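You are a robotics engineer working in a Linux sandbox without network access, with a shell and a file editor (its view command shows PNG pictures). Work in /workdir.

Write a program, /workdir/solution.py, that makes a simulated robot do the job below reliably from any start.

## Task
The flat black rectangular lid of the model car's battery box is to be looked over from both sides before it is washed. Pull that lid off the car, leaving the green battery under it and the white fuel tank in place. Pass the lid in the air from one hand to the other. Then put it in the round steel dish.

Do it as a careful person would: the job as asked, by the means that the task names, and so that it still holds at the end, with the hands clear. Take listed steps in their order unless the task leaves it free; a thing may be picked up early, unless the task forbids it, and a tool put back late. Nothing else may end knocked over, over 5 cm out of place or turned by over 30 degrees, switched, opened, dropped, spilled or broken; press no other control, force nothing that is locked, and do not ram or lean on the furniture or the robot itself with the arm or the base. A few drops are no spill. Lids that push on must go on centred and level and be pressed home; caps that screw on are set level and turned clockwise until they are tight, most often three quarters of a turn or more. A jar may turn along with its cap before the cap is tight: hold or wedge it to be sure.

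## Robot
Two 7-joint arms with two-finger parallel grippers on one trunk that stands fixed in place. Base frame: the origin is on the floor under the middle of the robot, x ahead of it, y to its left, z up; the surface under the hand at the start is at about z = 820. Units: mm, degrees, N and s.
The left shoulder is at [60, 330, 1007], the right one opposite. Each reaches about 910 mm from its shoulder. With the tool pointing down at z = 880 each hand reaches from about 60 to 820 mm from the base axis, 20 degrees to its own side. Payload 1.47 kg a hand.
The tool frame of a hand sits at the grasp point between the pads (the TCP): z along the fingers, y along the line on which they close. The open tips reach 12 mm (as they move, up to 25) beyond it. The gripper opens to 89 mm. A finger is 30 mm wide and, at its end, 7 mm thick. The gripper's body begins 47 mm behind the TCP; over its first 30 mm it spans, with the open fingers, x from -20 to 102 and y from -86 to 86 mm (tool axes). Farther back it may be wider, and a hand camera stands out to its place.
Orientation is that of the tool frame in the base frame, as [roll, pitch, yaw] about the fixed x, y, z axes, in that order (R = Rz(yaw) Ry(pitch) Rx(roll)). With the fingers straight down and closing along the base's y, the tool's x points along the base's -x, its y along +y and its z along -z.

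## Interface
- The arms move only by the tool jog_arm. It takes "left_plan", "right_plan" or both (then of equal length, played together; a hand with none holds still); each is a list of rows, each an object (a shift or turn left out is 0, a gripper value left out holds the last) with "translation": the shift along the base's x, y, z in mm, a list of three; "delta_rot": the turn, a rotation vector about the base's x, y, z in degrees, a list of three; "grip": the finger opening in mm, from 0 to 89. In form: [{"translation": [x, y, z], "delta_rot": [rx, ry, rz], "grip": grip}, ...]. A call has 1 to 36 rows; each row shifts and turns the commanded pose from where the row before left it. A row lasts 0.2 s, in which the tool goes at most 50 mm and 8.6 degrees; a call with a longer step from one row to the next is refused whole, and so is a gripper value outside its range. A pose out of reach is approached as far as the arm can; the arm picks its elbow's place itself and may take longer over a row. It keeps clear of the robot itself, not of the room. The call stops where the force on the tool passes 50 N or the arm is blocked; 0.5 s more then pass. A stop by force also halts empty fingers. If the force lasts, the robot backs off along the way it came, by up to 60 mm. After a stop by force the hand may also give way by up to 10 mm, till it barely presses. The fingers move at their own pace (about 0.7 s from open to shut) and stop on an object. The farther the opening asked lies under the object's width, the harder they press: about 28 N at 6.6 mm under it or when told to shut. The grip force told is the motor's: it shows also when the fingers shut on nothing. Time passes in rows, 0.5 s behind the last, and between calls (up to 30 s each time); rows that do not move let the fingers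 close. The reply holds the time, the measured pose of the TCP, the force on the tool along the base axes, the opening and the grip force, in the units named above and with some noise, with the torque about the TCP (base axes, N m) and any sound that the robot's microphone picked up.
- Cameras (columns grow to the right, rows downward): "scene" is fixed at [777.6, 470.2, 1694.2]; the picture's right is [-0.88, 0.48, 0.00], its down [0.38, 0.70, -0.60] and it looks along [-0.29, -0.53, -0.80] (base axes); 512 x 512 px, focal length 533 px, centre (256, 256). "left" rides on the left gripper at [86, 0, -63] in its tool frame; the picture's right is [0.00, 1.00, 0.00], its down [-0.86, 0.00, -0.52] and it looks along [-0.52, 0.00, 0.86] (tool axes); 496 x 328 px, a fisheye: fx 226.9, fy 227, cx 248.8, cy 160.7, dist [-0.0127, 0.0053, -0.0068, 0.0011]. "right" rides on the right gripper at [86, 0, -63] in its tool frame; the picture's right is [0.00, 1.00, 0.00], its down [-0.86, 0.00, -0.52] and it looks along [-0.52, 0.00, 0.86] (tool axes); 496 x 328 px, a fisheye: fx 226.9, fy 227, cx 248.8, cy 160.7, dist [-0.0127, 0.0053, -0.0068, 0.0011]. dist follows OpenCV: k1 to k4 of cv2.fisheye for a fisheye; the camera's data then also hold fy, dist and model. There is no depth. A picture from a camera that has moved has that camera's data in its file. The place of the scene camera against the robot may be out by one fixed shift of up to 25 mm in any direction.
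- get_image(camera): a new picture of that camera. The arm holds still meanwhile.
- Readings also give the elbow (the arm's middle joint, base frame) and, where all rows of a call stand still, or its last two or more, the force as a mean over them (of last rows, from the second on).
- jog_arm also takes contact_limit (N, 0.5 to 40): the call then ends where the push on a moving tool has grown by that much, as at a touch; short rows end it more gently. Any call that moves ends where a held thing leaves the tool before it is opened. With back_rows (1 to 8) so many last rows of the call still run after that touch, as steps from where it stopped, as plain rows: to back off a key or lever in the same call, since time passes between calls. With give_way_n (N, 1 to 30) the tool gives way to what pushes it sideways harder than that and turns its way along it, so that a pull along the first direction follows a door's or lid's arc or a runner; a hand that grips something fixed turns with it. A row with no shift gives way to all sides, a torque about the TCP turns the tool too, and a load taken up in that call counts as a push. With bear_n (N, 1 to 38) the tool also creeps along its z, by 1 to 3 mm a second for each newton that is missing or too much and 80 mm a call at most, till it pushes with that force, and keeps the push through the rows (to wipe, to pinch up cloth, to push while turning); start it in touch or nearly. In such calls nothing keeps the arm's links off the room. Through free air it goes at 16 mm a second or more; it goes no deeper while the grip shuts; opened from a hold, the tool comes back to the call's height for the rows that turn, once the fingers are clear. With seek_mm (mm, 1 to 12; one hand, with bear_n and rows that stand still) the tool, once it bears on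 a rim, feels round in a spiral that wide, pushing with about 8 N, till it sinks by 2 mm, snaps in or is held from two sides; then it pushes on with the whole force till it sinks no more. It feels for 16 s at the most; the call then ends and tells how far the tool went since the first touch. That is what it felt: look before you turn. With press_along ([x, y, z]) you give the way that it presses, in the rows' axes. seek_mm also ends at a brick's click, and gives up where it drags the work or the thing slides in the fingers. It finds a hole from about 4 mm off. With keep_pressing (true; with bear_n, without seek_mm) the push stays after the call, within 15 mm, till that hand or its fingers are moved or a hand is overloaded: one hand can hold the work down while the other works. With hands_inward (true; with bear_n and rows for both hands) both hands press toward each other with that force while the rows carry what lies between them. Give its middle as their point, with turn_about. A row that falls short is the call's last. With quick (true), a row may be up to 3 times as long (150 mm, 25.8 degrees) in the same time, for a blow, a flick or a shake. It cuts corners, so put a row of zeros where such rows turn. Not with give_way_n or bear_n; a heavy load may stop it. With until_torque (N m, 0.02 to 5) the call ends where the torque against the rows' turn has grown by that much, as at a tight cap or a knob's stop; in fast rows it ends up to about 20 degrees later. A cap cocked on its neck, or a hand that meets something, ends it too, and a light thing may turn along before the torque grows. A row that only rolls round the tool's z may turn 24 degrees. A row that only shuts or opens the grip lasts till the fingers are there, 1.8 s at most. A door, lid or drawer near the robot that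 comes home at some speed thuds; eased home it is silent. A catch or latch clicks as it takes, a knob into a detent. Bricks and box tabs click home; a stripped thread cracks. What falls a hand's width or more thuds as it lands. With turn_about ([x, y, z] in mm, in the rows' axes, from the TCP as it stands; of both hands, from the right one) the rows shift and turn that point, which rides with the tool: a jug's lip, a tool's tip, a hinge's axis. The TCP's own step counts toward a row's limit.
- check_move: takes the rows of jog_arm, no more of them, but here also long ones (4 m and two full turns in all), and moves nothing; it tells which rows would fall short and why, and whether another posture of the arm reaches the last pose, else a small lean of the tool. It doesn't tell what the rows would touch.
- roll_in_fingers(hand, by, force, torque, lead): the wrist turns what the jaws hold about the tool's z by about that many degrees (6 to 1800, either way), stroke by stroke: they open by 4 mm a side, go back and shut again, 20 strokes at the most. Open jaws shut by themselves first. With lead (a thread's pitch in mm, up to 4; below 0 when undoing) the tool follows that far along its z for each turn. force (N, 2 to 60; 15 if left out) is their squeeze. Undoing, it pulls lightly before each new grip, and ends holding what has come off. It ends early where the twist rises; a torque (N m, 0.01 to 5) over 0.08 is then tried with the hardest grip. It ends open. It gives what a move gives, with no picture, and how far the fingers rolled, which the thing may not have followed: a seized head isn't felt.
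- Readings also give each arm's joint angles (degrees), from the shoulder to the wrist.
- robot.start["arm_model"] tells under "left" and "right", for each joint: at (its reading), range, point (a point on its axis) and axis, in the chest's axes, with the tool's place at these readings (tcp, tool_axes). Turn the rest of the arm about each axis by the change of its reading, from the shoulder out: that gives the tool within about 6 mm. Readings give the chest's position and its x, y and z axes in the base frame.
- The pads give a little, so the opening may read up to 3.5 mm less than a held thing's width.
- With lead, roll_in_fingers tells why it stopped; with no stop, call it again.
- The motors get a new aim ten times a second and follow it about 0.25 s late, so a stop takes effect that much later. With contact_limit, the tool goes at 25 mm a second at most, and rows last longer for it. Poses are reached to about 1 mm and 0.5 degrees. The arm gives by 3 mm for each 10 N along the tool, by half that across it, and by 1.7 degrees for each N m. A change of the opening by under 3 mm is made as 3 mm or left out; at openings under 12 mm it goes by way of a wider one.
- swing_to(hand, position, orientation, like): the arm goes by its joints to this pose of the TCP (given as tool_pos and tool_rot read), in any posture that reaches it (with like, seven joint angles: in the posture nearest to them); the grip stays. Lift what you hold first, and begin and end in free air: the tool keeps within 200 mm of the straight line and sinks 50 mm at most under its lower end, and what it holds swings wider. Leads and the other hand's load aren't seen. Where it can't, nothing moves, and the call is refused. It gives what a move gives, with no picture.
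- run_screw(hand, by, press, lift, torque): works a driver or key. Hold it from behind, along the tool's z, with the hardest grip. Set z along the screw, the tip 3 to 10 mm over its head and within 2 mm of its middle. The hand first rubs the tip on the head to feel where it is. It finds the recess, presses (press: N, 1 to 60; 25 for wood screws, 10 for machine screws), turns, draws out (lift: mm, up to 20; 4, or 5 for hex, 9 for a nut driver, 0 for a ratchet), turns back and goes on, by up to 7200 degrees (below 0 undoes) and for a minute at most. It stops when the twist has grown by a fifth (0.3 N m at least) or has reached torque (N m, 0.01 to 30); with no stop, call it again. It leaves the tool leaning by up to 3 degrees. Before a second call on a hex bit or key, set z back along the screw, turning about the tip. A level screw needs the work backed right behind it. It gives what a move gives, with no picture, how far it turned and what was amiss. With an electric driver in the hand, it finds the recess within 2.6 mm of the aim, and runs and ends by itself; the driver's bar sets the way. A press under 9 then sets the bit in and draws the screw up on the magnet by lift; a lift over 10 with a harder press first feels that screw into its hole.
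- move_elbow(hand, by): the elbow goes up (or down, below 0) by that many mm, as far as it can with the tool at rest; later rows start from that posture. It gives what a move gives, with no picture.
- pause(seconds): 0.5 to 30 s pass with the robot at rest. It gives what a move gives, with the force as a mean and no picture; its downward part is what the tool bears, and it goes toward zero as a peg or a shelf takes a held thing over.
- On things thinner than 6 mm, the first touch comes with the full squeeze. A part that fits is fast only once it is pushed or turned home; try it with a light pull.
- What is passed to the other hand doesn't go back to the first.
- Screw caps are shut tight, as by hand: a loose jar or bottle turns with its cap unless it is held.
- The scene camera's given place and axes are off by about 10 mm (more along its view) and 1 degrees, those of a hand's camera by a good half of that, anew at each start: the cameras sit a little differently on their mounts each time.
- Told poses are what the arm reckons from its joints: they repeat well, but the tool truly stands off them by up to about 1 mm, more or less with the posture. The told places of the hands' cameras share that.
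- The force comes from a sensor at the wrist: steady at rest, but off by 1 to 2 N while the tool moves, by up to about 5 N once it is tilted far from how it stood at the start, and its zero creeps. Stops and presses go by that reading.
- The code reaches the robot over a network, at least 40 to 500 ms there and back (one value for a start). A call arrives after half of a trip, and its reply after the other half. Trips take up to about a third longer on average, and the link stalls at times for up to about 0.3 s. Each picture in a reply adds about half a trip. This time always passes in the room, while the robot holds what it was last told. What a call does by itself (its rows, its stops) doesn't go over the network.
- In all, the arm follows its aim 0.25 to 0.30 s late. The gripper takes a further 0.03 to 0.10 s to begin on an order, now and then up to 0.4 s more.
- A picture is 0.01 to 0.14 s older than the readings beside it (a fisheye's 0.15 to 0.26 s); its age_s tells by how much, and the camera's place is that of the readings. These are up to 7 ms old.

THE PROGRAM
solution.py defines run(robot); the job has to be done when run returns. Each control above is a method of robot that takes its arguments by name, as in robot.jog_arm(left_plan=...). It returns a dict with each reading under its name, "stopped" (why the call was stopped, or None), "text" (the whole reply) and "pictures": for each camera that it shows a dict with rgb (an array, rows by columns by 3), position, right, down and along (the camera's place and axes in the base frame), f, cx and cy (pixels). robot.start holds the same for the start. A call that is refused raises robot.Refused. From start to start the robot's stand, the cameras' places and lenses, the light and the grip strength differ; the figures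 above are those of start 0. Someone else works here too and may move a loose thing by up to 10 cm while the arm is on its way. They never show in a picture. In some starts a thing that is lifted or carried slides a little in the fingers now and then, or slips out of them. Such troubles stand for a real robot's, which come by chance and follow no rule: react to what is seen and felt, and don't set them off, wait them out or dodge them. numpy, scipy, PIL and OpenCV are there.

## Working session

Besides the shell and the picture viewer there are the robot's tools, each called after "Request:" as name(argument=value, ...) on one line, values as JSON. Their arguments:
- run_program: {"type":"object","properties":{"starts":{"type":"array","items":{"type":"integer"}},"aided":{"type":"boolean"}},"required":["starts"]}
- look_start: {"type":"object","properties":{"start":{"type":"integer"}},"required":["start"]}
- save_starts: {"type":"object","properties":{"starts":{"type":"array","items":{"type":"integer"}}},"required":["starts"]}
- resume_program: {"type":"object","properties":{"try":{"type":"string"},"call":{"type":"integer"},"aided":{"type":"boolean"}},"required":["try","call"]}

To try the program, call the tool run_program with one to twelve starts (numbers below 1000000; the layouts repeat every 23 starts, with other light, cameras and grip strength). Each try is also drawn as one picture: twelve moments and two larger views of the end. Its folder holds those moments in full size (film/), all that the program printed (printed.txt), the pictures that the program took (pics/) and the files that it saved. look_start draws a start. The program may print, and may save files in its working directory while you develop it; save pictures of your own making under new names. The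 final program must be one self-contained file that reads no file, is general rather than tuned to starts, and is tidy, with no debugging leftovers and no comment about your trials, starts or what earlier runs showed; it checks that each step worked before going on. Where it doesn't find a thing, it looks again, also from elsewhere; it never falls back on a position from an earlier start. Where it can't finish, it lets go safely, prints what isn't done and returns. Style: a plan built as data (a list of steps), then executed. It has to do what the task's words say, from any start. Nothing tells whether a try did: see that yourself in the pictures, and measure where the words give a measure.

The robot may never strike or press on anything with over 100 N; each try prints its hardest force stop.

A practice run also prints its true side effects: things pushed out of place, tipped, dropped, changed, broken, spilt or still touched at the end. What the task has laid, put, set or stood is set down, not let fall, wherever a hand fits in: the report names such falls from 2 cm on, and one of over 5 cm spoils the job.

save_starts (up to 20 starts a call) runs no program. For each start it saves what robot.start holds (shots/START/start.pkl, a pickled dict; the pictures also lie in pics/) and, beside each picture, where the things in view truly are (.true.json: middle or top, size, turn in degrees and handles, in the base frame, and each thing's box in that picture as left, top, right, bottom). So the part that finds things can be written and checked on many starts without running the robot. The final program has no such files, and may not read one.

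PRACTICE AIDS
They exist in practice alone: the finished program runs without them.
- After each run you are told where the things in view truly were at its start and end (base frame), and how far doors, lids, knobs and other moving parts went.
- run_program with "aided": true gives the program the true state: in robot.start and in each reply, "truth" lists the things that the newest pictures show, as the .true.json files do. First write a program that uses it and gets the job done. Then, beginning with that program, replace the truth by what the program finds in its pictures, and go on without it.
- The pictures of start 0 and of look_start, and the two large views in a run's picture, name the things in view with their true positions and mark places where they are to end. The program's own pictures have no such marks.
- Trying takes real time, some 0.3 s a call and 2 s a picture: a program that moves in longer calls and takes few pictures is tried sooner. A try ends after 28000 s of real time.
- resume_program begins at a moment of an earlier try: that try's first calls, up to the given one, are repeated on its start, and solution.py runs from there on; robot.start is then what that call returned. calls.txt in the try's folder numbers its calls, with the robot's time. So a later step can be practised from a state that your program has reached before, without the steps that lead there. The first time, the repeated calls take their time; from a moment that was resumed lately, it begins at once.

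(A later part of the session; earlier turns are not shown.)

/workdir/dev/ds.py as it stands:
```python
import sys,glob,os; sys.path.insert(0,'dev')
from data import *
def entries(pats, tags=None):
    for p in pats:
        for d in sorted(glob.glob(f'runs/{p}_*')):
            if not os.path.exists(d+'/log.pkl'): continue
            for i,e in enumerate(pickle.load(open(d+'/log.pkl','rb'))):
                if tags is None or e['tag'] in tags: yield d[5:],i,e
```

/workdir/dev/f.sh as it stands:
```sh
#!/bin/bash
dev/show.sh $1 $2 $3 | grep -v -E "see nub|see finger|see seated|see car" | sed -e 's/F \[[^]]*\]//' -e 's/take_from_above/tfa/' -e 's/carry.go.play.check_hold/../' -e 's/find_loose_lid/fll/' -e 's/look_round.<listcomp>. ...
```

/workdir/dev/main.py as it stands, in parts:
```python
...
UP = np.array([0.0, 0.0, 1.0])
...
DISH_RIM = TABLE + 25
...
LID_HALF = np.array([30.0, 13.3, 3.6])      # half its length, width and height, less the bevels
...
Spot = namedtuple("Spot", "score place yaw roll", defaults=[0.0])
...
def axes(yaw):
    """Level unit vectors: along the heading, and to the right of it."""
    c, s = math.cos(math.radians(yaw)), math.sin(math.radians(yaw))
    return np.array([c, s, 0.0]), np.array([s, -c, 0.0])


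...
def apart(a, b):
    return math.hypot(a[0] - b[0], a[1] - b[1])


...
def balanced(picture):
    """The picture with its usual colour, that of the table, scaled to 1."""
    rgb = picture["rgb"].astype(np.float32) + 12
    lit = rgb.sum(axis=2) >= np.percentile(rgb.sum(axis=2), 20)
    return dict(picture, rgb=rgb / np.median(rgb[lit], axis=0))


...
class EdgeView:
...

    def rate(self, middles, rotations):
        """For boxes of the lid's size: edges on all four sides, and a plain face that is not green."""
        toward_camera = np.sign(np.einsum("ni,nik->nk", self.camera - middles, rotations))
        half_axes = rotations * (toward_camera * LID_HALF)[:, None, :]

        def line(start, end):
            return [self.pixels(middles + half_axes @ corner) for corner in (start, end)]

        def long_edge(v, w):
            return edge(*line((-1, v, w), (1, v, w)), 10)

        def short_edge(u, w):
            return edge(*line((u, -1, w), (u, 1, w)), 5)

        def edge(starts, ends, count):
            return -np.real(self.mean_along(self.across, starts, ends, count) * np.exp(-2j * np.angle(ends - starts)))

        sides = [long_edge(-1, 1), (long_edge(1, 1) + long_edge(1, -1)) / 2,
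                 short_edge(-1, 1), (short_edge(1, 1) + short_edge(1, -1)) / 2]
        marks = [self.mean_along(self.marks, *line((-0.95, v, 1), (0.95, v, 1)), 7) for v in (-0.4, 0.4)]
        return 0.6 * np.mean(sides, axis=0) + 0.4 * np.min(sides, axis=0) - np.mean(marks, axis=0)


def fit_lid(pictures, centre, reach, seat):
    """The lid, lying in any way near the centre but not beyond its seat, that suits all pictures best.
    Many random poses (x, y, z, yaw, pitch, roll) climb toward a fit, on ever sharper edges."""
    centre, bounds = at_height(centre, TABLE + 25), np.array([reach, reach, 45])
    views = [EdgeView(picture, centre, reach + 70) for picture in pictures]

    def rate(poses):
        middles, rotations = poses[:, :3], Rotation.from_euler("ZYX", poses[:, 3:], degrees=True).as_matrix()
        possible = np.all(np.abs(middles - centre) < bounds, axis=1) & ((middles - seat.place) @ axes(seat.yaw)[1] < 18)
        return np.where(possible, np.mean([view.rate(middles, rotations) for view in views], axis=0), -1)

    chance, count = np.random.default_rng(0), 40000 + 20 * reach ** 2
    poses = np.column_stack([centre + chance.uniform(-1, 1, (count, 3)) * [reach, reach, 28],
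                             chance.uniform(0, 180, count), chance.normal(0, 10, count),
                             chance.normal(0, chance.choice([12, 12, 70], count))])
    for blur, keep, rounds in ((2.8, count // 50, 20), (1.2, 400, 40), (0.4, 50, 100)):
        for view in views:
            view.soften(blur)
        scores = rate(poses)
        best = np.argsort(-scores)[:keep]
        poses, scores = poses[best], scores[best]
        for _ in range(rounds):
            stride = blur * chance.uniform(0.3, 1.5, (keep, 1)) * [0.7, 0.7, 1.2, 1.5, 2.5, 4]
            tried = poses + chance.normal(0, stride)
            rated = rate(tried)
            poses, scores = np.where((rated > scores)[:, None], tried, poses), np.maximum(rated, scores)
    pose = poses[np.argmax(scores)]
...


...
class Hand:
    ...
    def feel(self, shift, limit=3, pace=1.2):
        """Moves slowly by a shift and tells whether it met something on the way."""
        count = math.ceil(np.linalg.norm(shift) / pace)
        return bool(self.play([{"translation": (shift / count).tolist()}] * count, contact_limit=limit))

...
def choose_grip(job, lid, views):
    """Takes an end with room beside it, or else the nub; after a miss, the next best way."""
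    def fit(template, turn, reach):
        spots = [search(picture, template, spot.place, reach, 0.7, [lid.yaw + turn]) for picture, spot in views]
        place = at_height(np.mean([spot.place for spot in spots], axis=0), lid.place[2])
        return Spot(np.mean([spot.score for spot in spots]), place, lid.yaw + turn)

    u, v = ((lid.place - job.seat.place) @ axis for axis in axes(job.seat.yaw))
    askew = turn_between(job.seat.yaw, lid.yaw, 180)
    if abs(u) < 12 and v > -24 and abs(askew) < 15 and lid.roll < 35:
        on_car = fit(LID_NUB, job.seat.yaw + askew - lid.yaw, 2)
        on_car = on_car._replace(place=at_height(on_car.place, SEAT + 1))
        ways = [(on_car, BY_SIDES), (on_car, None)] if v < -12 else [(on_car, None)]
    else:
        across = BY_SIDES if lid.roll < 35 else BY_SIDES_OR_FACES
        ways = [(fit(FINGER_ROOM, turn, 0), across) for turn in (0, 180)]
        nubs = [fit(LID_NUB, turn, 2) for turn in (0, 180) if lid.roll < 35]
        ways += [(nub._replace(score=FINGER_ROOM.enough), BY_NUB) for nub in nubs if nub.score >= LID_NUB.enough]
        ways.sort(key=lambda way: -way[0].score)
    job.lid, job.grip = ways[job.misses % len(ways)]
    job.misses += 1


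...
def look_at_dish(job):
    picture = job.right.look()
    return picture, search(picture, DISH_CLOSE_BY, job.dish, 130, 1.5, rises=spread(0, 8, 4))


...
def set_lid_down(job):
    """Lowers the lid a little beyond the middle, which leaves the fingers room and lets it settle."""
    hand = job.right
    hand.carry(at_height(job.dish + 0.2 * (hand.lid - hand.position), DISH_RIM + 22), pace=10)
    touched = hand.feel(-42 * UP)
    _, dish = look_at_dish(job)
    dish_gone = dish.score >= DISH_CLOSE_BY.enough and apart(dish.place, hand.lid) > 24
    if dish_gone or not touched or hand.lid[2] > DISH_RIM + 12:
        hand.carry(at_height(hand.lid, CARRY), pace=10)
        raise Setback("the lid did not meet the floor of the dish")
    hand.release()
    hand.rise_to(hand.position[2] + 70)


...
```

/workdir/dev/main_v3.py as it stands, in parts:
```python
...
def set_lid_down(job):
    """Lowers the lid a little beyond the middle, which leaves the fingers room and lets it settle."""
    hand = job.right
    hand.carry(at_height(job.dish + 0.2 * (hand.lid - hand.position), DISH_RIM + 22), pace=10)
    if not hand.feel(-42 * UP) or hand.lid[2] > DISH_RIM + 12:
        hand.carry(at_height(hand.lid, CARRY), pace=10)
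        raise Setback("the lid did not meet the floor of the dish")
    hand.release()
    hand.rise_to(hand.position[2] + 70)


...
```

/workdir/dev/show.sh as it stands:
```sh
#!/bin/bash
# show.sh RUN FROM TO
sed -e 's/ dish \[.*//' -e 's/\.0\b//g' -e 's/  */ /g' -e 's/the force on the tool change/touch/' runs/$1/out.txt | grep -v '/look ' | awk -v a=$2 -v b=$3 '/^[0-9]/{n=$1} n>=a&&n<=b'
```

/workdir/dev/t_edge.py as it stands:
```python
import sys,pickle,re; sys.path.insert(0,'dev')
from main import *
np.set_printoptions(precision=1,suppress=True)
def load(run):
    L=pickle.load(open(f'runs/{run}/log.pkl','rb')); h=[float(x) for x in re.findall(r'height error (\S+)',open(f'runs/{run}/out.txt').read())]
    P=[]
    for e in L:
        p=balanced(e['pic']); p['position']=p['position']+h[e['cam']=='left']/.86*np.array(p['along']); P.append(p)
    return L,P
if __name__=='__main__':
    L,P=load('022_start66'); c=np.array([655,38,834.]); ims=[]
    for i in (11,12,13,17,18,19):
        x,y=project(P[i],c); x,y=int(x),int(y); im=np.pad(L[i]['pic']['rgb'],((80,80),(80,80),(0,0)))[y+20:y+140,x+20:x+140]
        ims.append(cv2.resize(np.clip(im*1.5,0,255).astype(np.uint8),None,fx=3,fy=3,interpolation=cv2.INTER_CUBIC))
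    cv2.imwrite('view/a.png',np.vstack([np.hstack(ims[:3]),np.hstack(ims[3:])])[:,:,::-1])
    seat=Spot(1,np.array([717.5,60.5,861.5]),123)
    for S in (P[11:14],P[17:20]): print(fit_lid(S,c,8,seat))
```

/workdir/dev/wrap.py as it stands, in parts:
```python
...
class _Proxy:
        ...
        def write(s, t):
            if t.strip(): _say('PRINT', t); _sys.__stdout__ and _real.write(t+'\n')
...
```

View /workdir/view/a.png

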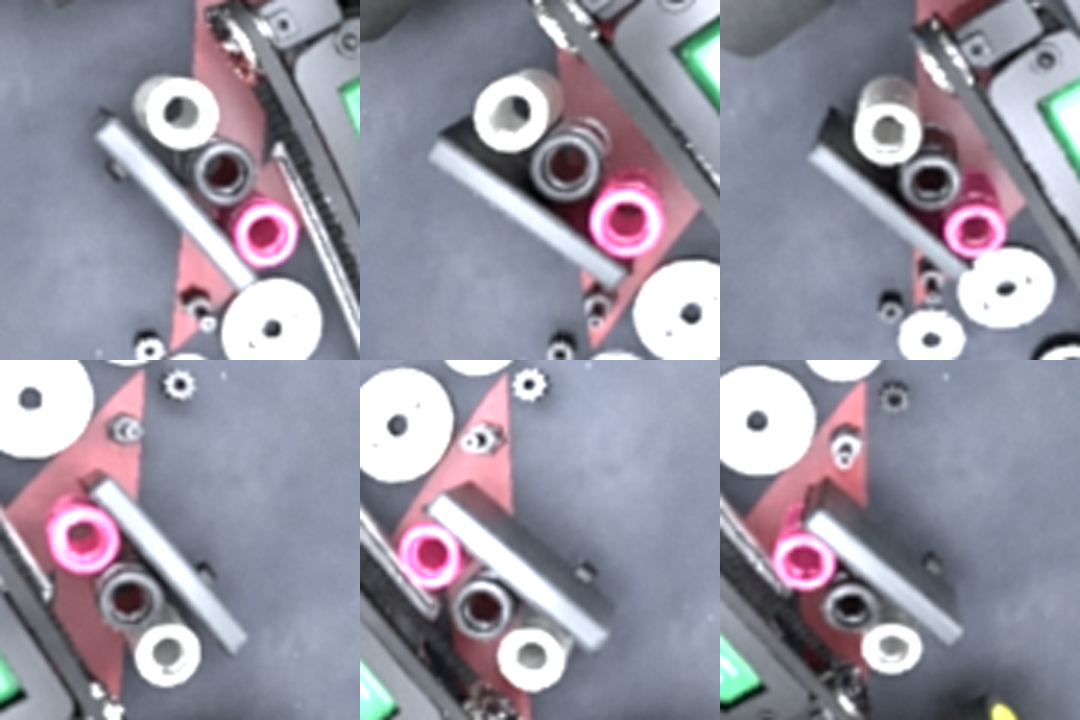

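```bash
cd /workdir && python3 - <<'E'
s=open('dev/main.py').read()
def rep(a,b):
    global s
    assert s.count(a)==1,(s.count(a),a)
    s=s.replace(a,b)
rep('''    touched = hand.feel(-42 * UP)
    _, dish = look_at_dish(job)
    dish_gone = dish.score >= DISH_CLOSE_BY.enough and apart(dish.place, hand.lid) > 24
    if dish_gone or not touched or hand.lid[2] > DISH_RIM + 12:
''','''    if not hand.feel(-42 * UP) or hand.lid[2] > DISH_RIM + 12:
''')
rep("v > -24 and","v > -34 and")
rep('''        possible = np.all(np.abs(middles - centre) < bounds, axis=1) & ((middles - seat.place) @ axes(seat.yaw)[1] < 18)
''','''        u, v = ((middles - seat.place) @ axis for axis in axes(seat.yaw))
        possible = np.all(np.abs(middles - centre) < bounds, axis=1) & (v < np.where(np.abs(u) < 70, 18, -75))
''')
rep('''    """The lid, lying in any way near the centre but not beyond its seat, that suits all pictures best.
''','''    """The lid, lying near the centre and beside the car or close to its seat, that suits all pictures best.
''')
open('dev/main.py','w').write(s)
# experimental copy: standing box
rep("def rate(self, middles, rotations):","def rate(self, middles, rotations, half):")
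rep("(toward_camera * LID_HALF)","(toward_camera * half)")
rep("def fit_lid(pictures, centre, reach, seat):","def fit_lid(pictures, centre, reach, seat, half=LID_HALF):")
rep("view.rate(middles, rotations)","view.rate(middles, rotations, half)")
rep("chance.normal(0, chance.choice([12, 12, 70], count))","chance.normal(0, 16, count)")
rep("& (v < np.where","& (np.abs(poses[:, 5]) < 50) & (v < np.where")
open('dev/main_x.py','w').write(s)
E
cat > dev/t_stand.py <<'E'
import sys,pickle,re,glob; sys.path.insert(0,'dev')
import main_x as X, numpy as np, cv2
from t_edge import load
from t_box import C
from multiprocessing import Pool
cv2.setNumThreads(1)
np.set_printoptions(precision=0,suppress=True)
J=[]
for n,A,B,t in C:
    if 40<t['tilt']<140:
        for S in (A,B): J.append((n,[X.balanced(e['pic']) for e in S],np.array(t['centre'],float),t['tilt'],t['seat'][0]))
L,P=load('022_start66')
for S in (P[11:14],P[17:20]): J.append(('66',S,np.array([655,38,834.]),90,np.array([717.5,60.5,861.5])))
for r in ('022_start68','022_start69','022_start71','022_start73','022_start75'):
    L,P=load(r); T=lambda i:[t for t in L[i]['rep']['truth'] if t['name']=='battery box lid'][0]
    J.append((r[9:],P[11:14],np.array(T(13)['centre'],float),T(13)['tilt'],np.array(T(8)['centre'],float)))
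def one(j):
    n,S,c,tilt,seat=j; seat=X.Spot(1,seat,123); o=f'{n:6s} {len(S)} t{tilt:3d}'
    for half in (X.LID_HALF,X.LID_HALF[[0,2,1]]):
        a=X.fit_lid(S,c+[10,10,0],75,seat,half); b=X.fit_lid(S,c,8,seat,half)
        o+=f' | {a.score:.2f} {a.place-c} r{a.roll:.0f} (local {b.score:.2f} {b.place-c})'
    return o
with Pool(2) as p: print('\n'.join(p.map(one,J)))
E
time python3 dev/t_stand.py
```

```text
16/2   2 t 56 | 0.15 [-37.   6.  -2.] r32 (local -0.03 [-6. -7. 33.]) | 0.36 [55. 48.  3.] r34 (local 0.10 [  6.  -3. -14.])
16/2   1 t 56 | 0.33 [-50. -62.  30.] r50 (local 0.21 [-3. -5. 49.]) | 0.42 [-32. -65. -21.] r27 (local 0.45 [  5.   7. -12.])
66     3 t 90 | 0.34 [79. 30. 35.] r2 (local 0.01 [-6. -1. 26.]) | 0.31 [79. 29. 19.] r12 (local 0.12 [-6. -7. 44.])
66     3 t 90 | 0.14 [-19. -38.  -7.] r23 (local 0.09 [-5. -3. 10.]) | 0.32 [78. 29. 39.] r5 (local 0.14 [-8. -5.  1.])
68     3 t  3 | 0.79 [ 1. -2.  2.] r11 (local 0.79 [ 1. -2.  2.]) | 0.37 [ 2. -2. -5.] r31 (local 0.42 [-1. -3.  0.])
69     3 t167 | 0.60 [ 0. -5. 10.] r7 (local 0.61 [ 0. -5. 11.]) | 0.37 [-4. -8.  1.] r12 (local 0.38 [-4. -7.  2.])
71     3 t167 | 0.72 [-3.  1. 12.] r9 (local 0.72 [-3.  1. 13.]) | 0.43 [-7. -1.  1.] r22 (local 0.43 [-7. -1.  1.])
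73     3 t  5 | 0.79 [-3.  6.  6.] r0 (local 0.79 [-3.  6.  5.]) | 0.42 [ 4.  7. -6.] r14 (local 0.43 [-3.  7.  0.])
75     3 t155 | 0.62 [-5. 10. 10.] r2 (local 0.50 [-5.  8.  7.]) | 0.17 [-64.   2.  -7.] r18 (local 0.29 [-6.  5.  2.])
real	0m41.825s
user	1m15.022s
sys	0m2.597s
```

```bash
cd /workdir && wc -l dev/main.py && cat dev/main.py | sed -n 1,420p
```

```text
761 dev/main.py
"""Pull the battery box lid off the model car, pass it from the left hand to the right,
and set it down in the steel dish.  Units are mm, degrees and N, in the base frame."""

import itertools
import math
from collections import namedtuple

import cv2
import numpy as np
from scipy.spatial.transform import Rotation

UP = np.array([0.0, 0.0, 1.0])
UPRIGHT = np.zeros(3)

# Heights
TABLE = 820.0
DISH_RIM = TABLE + 25
SEAT = TABLE + 41.5            # top of the lid while it is on the battery box
CARRY = TABLE + 62             # top of the lid while it is carried
PASS = TABLE + 90              # top of the lid while it is passed on
CLEAR = TABLE + 145            # TCP with the fingers over everything on the car

# Sizes.  On the lid, u runs toward the car's front and v toward the tank.
DISH_RADIUS = 57.5
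LID_HALF = np.array([30.0, 13.3, 3.6])      # half its length, width and height, less the bevels
LID_TOP = 7.0                  # from the middle of the box that its edges show up to its top
SHIFT = 17.0                   # how far the lid is moved from the tank to let a finger in
TIP = 25.0                     # how far the nearly shut fingers reach beyond the TCP

# Yaw and lean of the left and the right tool while the lid is passed
GIVING = (270, np.array([-20.0, 0.0, 0.0]))
TAKING = (-90, np.array([45.0, 0.0, 0.0]))

WORK_AREA = np.array([560.0, 0.0, TABLE])
LID_FIT_ENOUGH = 0.3
GRAIN_ENOUGH = 0.1
SETBACKS_ALLOWED = 10

Spot = namedtuple("Spot", "score place yaw roll", defaults=[0.0])
Template = namedtuple("Template", "rate margin enough")
Grip = namedtuple("Grip", "u v opening least most")
Step = namedtuple("Step", "name action remedy")

BY_NUB = Grip(u=15.5, v=-9.0, opening=17, least=4, most=10)      # the small stud on the lid's top
BY_SIDES = Grip(u=18.0, v=0.0, opening=39, least=24, most=32)
BY_SIDES_OR_FACES = BY_SIDES._replace(least=6)


class Setback(Exception):
    """A step did not have the result that it should have."""


def axes(yaw):
    """Level unit vectors: along the heading, and to the right of it."""
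    c, s = math.cos(math.radians(yaw)), math.sin(math.radians(yaw))
    return np.array([c, s, 0.0]), np.array([s, -c, 0.0])


def at_height(point, z):
    return np.array([point[0], point[1], z])


def apart(a, b):
    return math.hypot(a[0] - b[0], a[1] - b[1])


def turn_between(a, b, period):
    return (b - a + period / 2) % period - period / 2


def spread(middle, half, step):
    return middle + np.arange(-half, half + step / 2, step)


# ---------------------------------------------------------------- seeing

def project(picture, points):
    """Pixel columns and rows of points of the room."""
    offset = points - picture["position"]
    x, y, z = (offset @ picture[axis] for axis in ("right", "down", "along"))
    if "dist" in picture:
        radius = np.hypot(x, y) + 1e-9
        angle = np.arctan2(radius, z)
        scale = angle * np.polyval([*picture["dist"][::-1], 1.0], angle ** 2) / radius
    else:
        scale = 1.0 / np.maximum(z, 1e-3)
    return (picture["cx"] + picture["f"] * scale * x,
            picture["cy"] + picture.get("fy", picture["f"]) * scale * y)


def balanced(picture):
    """The picture with its usual colour, that of the table, scaled to 1."""
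    rgb = picture["rgb"].astype(np.float32) + 12
    lit = rgb.sum(axis=2) >= np.percentile(rgb.sum(axis=2), 20)
    return dict(picture, rgb=rgb / np.median(rgb[lit], axis=0))


class TopView:
    """A picture redrawn on a level plane, with u along a heading and v to the right of it.
    Its methods give one value for each place within reach of the centre."""

    def __init__(self, picture, centre, yaw, reach, margin, step):
        half = round(reach / step)
        self.step, self.margin, self.count = step, round(margin / step), 2 * half + 1
        ticks = np.arange(-half - self.margin, half + self.margin + 1) * step
        u, v = axes(yaw)
        points = centre + ticks[None, :, None] * u + ticks[:, None, None] * v
        columns, rows = (pixels.astype(np.float32) for pixels in project(picture, points))
        self.red, self.green, self.blue = cv2.split(cv2.remap(
            picture["rgb"], columns, rows, cv2.INTER_LINEAR, borderMode=cv2.BORDER_REPLICATE))
        self.grey = np.log((self.red + self.green + self.blue) / 3)
        self.places = self.at(points, 0, 0)

    def at(self, layer, u, v):
        column, row = self.margin + round(u / self.step), self.margin + round(v / self.step)
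        return layer[row:row + self.count, column:column + self.count]

    def mean(self, layer, u0, u1, v0, v1):
        size = tuple(2 * int(side / self.step / 2) + 1 for side in (u1 - u0, v1 - v0))
        return self.at(cv2.blur(layer, size), (u0 + u1) / 2, (v0 + v1) / 2)

    def brighter(self, box, other, full):
        """From -1 to 1: how much brighter one box is than the other."""
        return np.tanh((self.mean(self.grey, *box) - self.mean(self.grey, *other)) / full)

    def slopes(self, half_full):
        """Brightness slopes along u and v, squashed so that weak edges count too."""
        along_v, along_u = np.gradient(cv2.GaussianBlur(self.grey, (0, 0), 0.8), self.step)
        size = np.hypot(along_u, along_v) + half_full
        return along_u / size, along_v / size


def rate_car(view):
    """The white tank beside the lid, the dark front end, and the blue bumper ahead."""
    blue = np.clip(2.5 * (np.minimum(view.green, view.blue) - view.red), 0, 1)
    white = np.log(np.minimum(np.minimum(view.red, view.green), view.blue))
    bow = [(150, 175, -40, 10), (160, 185, 10, 70), (150, 175, 70, 120)]
    bumper = (np.mean([view.mean(blue, *box) for box in bow], axis=0)
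              - np.maximum(view.mean(blue, 70, 130, -15, 95), view.mean(blue, 205, 235, -15, 95)))
    tank = (view.mean(white, -25, 25, 16, 44)
            - np.maximum(view.mean(white, -25, 25, -14, 8), view.mean(white, 45, 130, 0, 65)))
    return np.sqrt(np.clip(bumper, 0, None) * np.clip(tank, 0, None))


def rate_nub(view):
    """The nub shows as a dark square on the lid."""
    nub = (12.5, 19, -12, -6)
    return (view.brighter((5, 11, -12, -6), nub, 0.4) + view.brighter((21, 27, -12, -6), nub, 0.4)) / 2


def rate_seated_lid(view):
    """The white edge of the tank along the lid, the shadows at its ends, and its nub."""
    flange = sum(view.brighter((u, u + 16, 14, 17), (u, u + 16, 11, 14), 0.8) for u in (-26, -8, 10))
    ends = (view.brighter((27, 30, -11, 10), (30, 33, -11, 10), 0.4)
            + view.brighter((-30, -27, -11, 10), (-33, -30, -11, 10), 0.4))
    return flange / 6 + ends / 8 + rate_nub(view) / 4


def rate_finger_room(view):
    """How bare the places are where two fingers would stand beside the lid's u end."""
    busy = np.hypot(*view.slopes(0.15))
    patches = [view.mean(busy, u - 5, u + 5, v - 5, v + 5)
               for u in spread(BY_SIDES.u, 10, 10) for v in (-25, 25)]
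    return 1 - np.max(patches, axis=0)


def rate_dish(view):
    """A round rim of the dish's size, not crossed by other edges, with something bright inside."""
    slopes = view.slopes(0.02)

    def rim(c, s):
        along_u, along_v = (view.at(slope, DISH_RADIUS * c, DISH_RADIUS * s) for slope in slopes)
        outward = c * along_u + s * along_v
        return np.maximum(-outward, 0.6 * outward) - np.abs(s * along_u - c * along_v)

    bright = view.mean(np.clip(2 * view.grey - 0.6, 0, 1), -38, 38, -38, 38)
    return np.mean([rim(*axes(angle)[0][:2]) for angle in range(0, 360, 5)], axis=0) * np.clip(bright / 0.12, 0, 1)


CAR = Template(rate_car, margin=240, enough=0.45)
SEATED_LID = Template(rate_seated_lid, margin=36, enough=0.45)
LID_NUB = Template(rate_nub, margin=30, enough=0.45)
FINGER_ROOM = Template(rate_finger_room, margin=36, enough=0.73)
DISH = Template(rate_dish, margin=64, enough=0.32)
DISH_CLOSE_BY = DISH._replace(enough=0.22)


def search(picture, template, centre, reach, step, yaws=(0,), rises=(0,)):
    """The spot within reach of the centre that fits the template best."""
    best = Spot(-np.inf, centre, 0.0)
    for rise in rises:
        for yaw in yaws:
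            view = TopView(picture, centre + rise * UP, yaw, reach, template.margin, step)
            scores = template.rate(view)
            index = np.unravel_index(np.argmax(scores), scores.shape)
            if scores[index] > best.score:
                best = Spot(float(scores[index]), view.places[index], float(yaw))
    return best


def middle_of(first, second, enough):
    """One spot from two opposite views, in which the camera's mounting errors cancel."""
    turn = turn_between(first.yaw, second.yaw, 180)
    score = min(first.score, second.score)
    if score < enough or apart(first.place, second.place) > 35 or abs(turn) > 8:
        return None
    return Spot(score, (first.place + second.place) / 2, first.yaw + turn / 2, (first.roll + second.roll) / 2)


class EdgeView:
    """The edges of a picture, redrawn on a level plane, against which boxes are rated.
    Places and directions in it are complex numbers, column + 1j * row."""

    STEP = 0.8

    def __init__(self, picture, centre, reach):
        view = TopView(picture, centre, 0, 0, reach, self.STEP)
        self.camera, self.centre, self.middle = picture["position"], centre, view.margin
        red, green, blue = view.red, view.green, view.blue
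        layers = (view.grey, 1.5 * np.log(red / blue), 1.5 * np.log(green / np.sqrt(red * blue)))
        gradients = (np.gradient(cv2.GaussianBlur(layer, (0, 0), 1.1), self.STEP) for layer in layers)
        slopes = np.array([right + 1j * down for down, right in gradients])
        power = np.sum(np.abs(slopes) ** 2, axis=0)
        inner = slice(self.middle // 2, -self.middle // 2)
        grain = np.percentile(power[inner, inner], 25)
        across = np.sum(slopes ** 2, axis=0) / (power + grain + 0.01 ** 2)
        marks = power / (power + 8 * grain + 0.03 ** 2) + np.clip(3 * np.log(green / np.maximum(red, blue)), 0, 1)
        self.sharp = np.dstack([across.real, across.imag, marks]).astype(np.float32)
        self.soften(0.4)

    def soften(self, blur):
        real, imaginary, self.marks = cv2.split(cv2.GaussianBlur(self.sharp, (0, 0), blur / self.STEP))
        self.across = real + 1j * imaginary

    def pixels(self, points):
        rays = points - self.camera
        flat = self.camera - self.centre + rays * (self.centre[2] - self.camera[2]) / rays[:, 2:]
        return (flat[:, 0] - 1j * flat[:, 1]) / self.STEP + self.middle * (1 + 1j)

    def mean_along(self, layer, starts, ends, count):
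        line = np.linspace(starts, ends, count + 2)[1:-1]
        rows, columns = (np.clip(part + 0.5, 0, 2 * self.middle).astype(int) for part in (line.imag, line.real))
        return layer[rows, columns].mean(axis=0)

    def rate(self, middles, rotations):
        """For boxes of the lid's size: edges on all four sides, and a plain face that is not green."""
        toward_camera = np.sign(np.einsum("ni,nik->nk", self.camera - middles, rotations))
        half_axes = rotations * (toward_camera * LID_HALF)[:, None, :]

        def line(start, end):
            return [self.pixels(middles + half_axes @ corner) for corner in (start, end)]

        def long_edge(v, w):
            return edge(*line((-1, v, w), (1, v, w)), 10)

        def short_edge(u, w):
            return edge(*line((u, -1, w), (u, 1, w)), 5)

        def edge(starts, ends, count):
            return -np.real(self.mean_along(self.across, starts, ends, count) * np.exp(-2j * np.angle(ends - starts)))

        sides = [long_edge(-1, 1), (long_edge(1, 1) + long_edge(1, -1)) / 2,
                 short_edge(-1, 1), (short_edge(1, 1) + short_edge(1, -1)) / 2]
        marks = [self.mean_along(self.marks, *line((-0.95, v, 1), (0.95, v, 1)), 7) for v in (-0.4, 0.4)]
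        return 0.6 * np.mean(sides, axis=0) + 0.4 * np.min(sides, axis=0) - np.mean(marks, axis=0)


def fit_lid(pictures, centre, reach, seat):
    """The lid, lying near the centre and beside the car or close to its seat, that suits all pictures best.
    Many random poses (x, y, z, yaw, pitch, roll) climb toward a fit, on ever sharper edges."""
    centre, bounds = at_height(centre, TABLE + 25), np.array([reach, reach, 45])
    views = [EdgeView(picture, centre, reach + 70) for picture in pictures]

    def rate(poses):
        middles, rotations = poses[:, :3], Rotation.from_euler("ZYX", poses[:, 3:], degrees=True).as_matrix()
        u, v = ((middles - seat.place) @ axis for axis in axes(seat.yaw))
        possible = np.all(np.abs(middles - centre) < bounds, axis=1) & (v < np.where(np.abs(u) < 70, 18, -75))
        return np.where(possible, np.mean([view.rate(middles, rotations) for view in views], axis=0), -1)

    chance, count = np.random.default_rng(0), 40000 + 20 * reach ** 2
    poses = np.column_stack([centre + chance.uniform(-1, 1, (count, 3)) * [reach, reach, 28],
                             chance.uniform(0, 180, count), chance.normal(0, 10, count),
                             chance.normal(0, chance.choice([12, 12, 70], count))])
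    for blur, keep, rounds in ((2.8, count // 50, 20), (1.2, 400, 40), (0.4, 50, 100)):
        for view in views:
            view.soften(blur)
        scores = rate(poses)
        best = np.argsort(-scores)[:keep]
        poses, scores = poses[best], scores[best]
        for _ in range(rounds):
            stride = blur * chance.uniform(0.3, 1.5, (keep, 1)) * [0.7, 0.7, 1.2, 1.5, 2.5, 4]
            tried = poses + chance.normal(0, stride)
            rated = rate(tried)
            poses, scores = np.where((rated > scores)[:, None], tried, poses), np.maximum(rated, scores)
    pose = poses[np.argmax(scores)]
    return Spot(scores.max(), pose[:3] + LID_TOP * UP, pose[3], abs(turn_between(0, pose[5], 180)))


def height_error(pictures, centre):
    """How much too high these pictures place things: the table's grain matches only at one height."""
    def agreement(rise):
        greys = [TopView(picture, at_height(centre, TABLE + rise), 0, 0, 110, 1).grey for picture in pictures]
        grain = [np.tanh((cv2.GaussianBlur(grey, (0, 0), 1) - cv2.GaussianBlur(grey, (0, 0), 4)) / 0.005)
                 for grey in greys]
        return np.mean([first * second for first, second in itertools.combinations(grain, 2)])

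    score, rise = max((agreement(rise), rise) for rise in spread(0, 36, 1))
    return rise if score >= GRAIN_ENOUGH else 0.0


# ---------------------------------------------------------------- moving

def orientation(yaw, lean):
    """Fingers down with the camera behind the heading, then leaned by a rotation vector."""
    return (Rotation.from_rotvec(lean, degrees=True)
            * Rotation.from_euler("xyz", [180, 0, 180 + yaw], degrees=True))


class Hand:
    """One arm with its gripper and camera."""

    def __init__(self, robot, reading, name, side):
        self.robot, self.reading, self.name, self.side = robot, reading, name, side
        self.shoulder = np.array(robot.start["chest position"]) + [60, 330 * side, 0]
        self.middle_yaw = 150 * side        # the wrist turns 180 degrees either way from here
        self.home = np.array([330, 260 * side, TABLE + 260])
        self.camera_error = 0.0             # how far along its view the camera is from its told place
        self.grip = None                    # how the lid is held, if it is
        self.lid = None                     # the middle of its top, as last felt by this hand
        self.lid_in_tool = None

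    @property
    def position(self):
        return np.array(self.reading[self.name + "_tool_pos"])

    @property
    def rotation(self):
        return Rotation.from_euler("xyz", self.reading[self.name + "_tool_rot"], degrees=True)

    @property
    def gap(self):
        return self.reading[self.name + "_finger_gap"]

    def within_wrist_range(self, yaw):
        return self.middle_yaw + np.clip(turn_between(self.middle_yaw, yaw, 360), -176, 176)

    def stance(self):
        """The yaw and the lean that the tool has now."""
        across = np.cross(-UP, self.rotation.apply(UP))
        lean = np.degrees(across / np.sinc(math.asin(min(np.linalg.norm(across), 1.0)) / np.pi))
        upright = Rotation.from_rotvec(-lean, degrees=True) * self.rotation
        yaw = upright.as_euler("xyz", degrees=True)[2] - 180
        return self.middle_yaw + turn_between(self.middle_yaw, yaw, 360), lean

    def lean_to_reach(self, point):
        """The least outward lean of the tool with which the arm reaches a point."""
        outward = at_height(point - self.shoulder, 0)
        outward /= np.linalg.norm(outward)
        for angle in range(0, 40, 2):
            lean = angle * np.cross(outward, UP)
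            wrist = point + Rotation.from_rotvec(lean, degrees=True).apply(247 * UP - 76 * outward)
            if np.linalg.norm(wrist - self.shoulder) < 632:
                break
        return lean

    def check_hold(self):
        if self.grip:
            self.lid = self.position + self.rotation.apply(self.lid_in_tool)
            if self.gap < 3:
                self.release()
                raise Setback(f"the lid left the {self.name} hand")

    def play(self, rows, **options):
        """Runs the rows and tells why they were stopped, if they were."""
        self.check_hold()
        for first in range(0, len(rows), 36):
            self.reading.update(self.robot.jog_arm(**{self.name + "_plan": rows[first:first + 36]}, **options))
            stopped = self.reading["stopped"]
            if stopped:
                break
        self.check_hold()
        return stopped

    def go(self, point, yaw=None, lean=None, pace=40, opening=None):
        """Moves straight to a point, at so many mm a row; what is left out stays as it is."""
        yaw_now, lean_now = self.stance()
        turn = 0 if yaw is None else self.within_wrist_range(yaw) - yaw_now
        tilt = np.zeros(3) if lean is None else np.asarray(lean) - lean_now
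        shift = point - self.position
        count = math.ceil(max(np.linalg.norm(shift) / pace, (abs(turn) + np.linalg.norm(tilt)) / 8, 1))
        path = [orientation(yaw_now + turn * part, lean_now + tilt * part) for part in np.linspace(0, 1, count + 1)]
        rows = [{"translation": (shift / count).tolist(),
                 "delta_rot": (after * before.inv()).as_rotvec(degrees=True).tolist()}
                for before, after in zip(path, path[1:])]
        if opening is not None:
            rows = [dict(row, grip=opening) for row in rows]
        stopped = self.play(rows)
        if stopped or np.linalg.norm(point - self.position) > 8:
            raise Setback(f"the {self.name} hand did not get where it should ({stopped})")

    def feel(self, shift, limit=3, pace=1.2):
        """Moves slowly by a shift and tells whether it met something on the way."""
        count = math.ceil(np.linalg.norm(shift) / pace)
        return bool(self.play([{"translation": (shift / count).tolist()}] * count, contact_limit=limit))

    def rise_to(self, z):
        """Goes straight up, leaning no less than now and as much as the reach needs."""
        if self.position[2] < z - 1:
            top = at_height(self.position, z)
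            self.go(top, lean=max(self.stance()[1], self.lean_to_reach(top), key=np.linalg.norm), pace=20)

    def park(self):
        self.rise_to(CLEAR + 20)
        self.go(self.home, self.middle_yaw + 60, UPRIGHT)

    def carry(self, place, yaw=None, lean=None, pace=30):
        """Moves the held lid to a place."""
        rotation = self.rotation if yaw is None else orientation(yaw, lean)
        self.go(place - rotation.apply(self.lid_in_tool), yaw, lean, pace)
```

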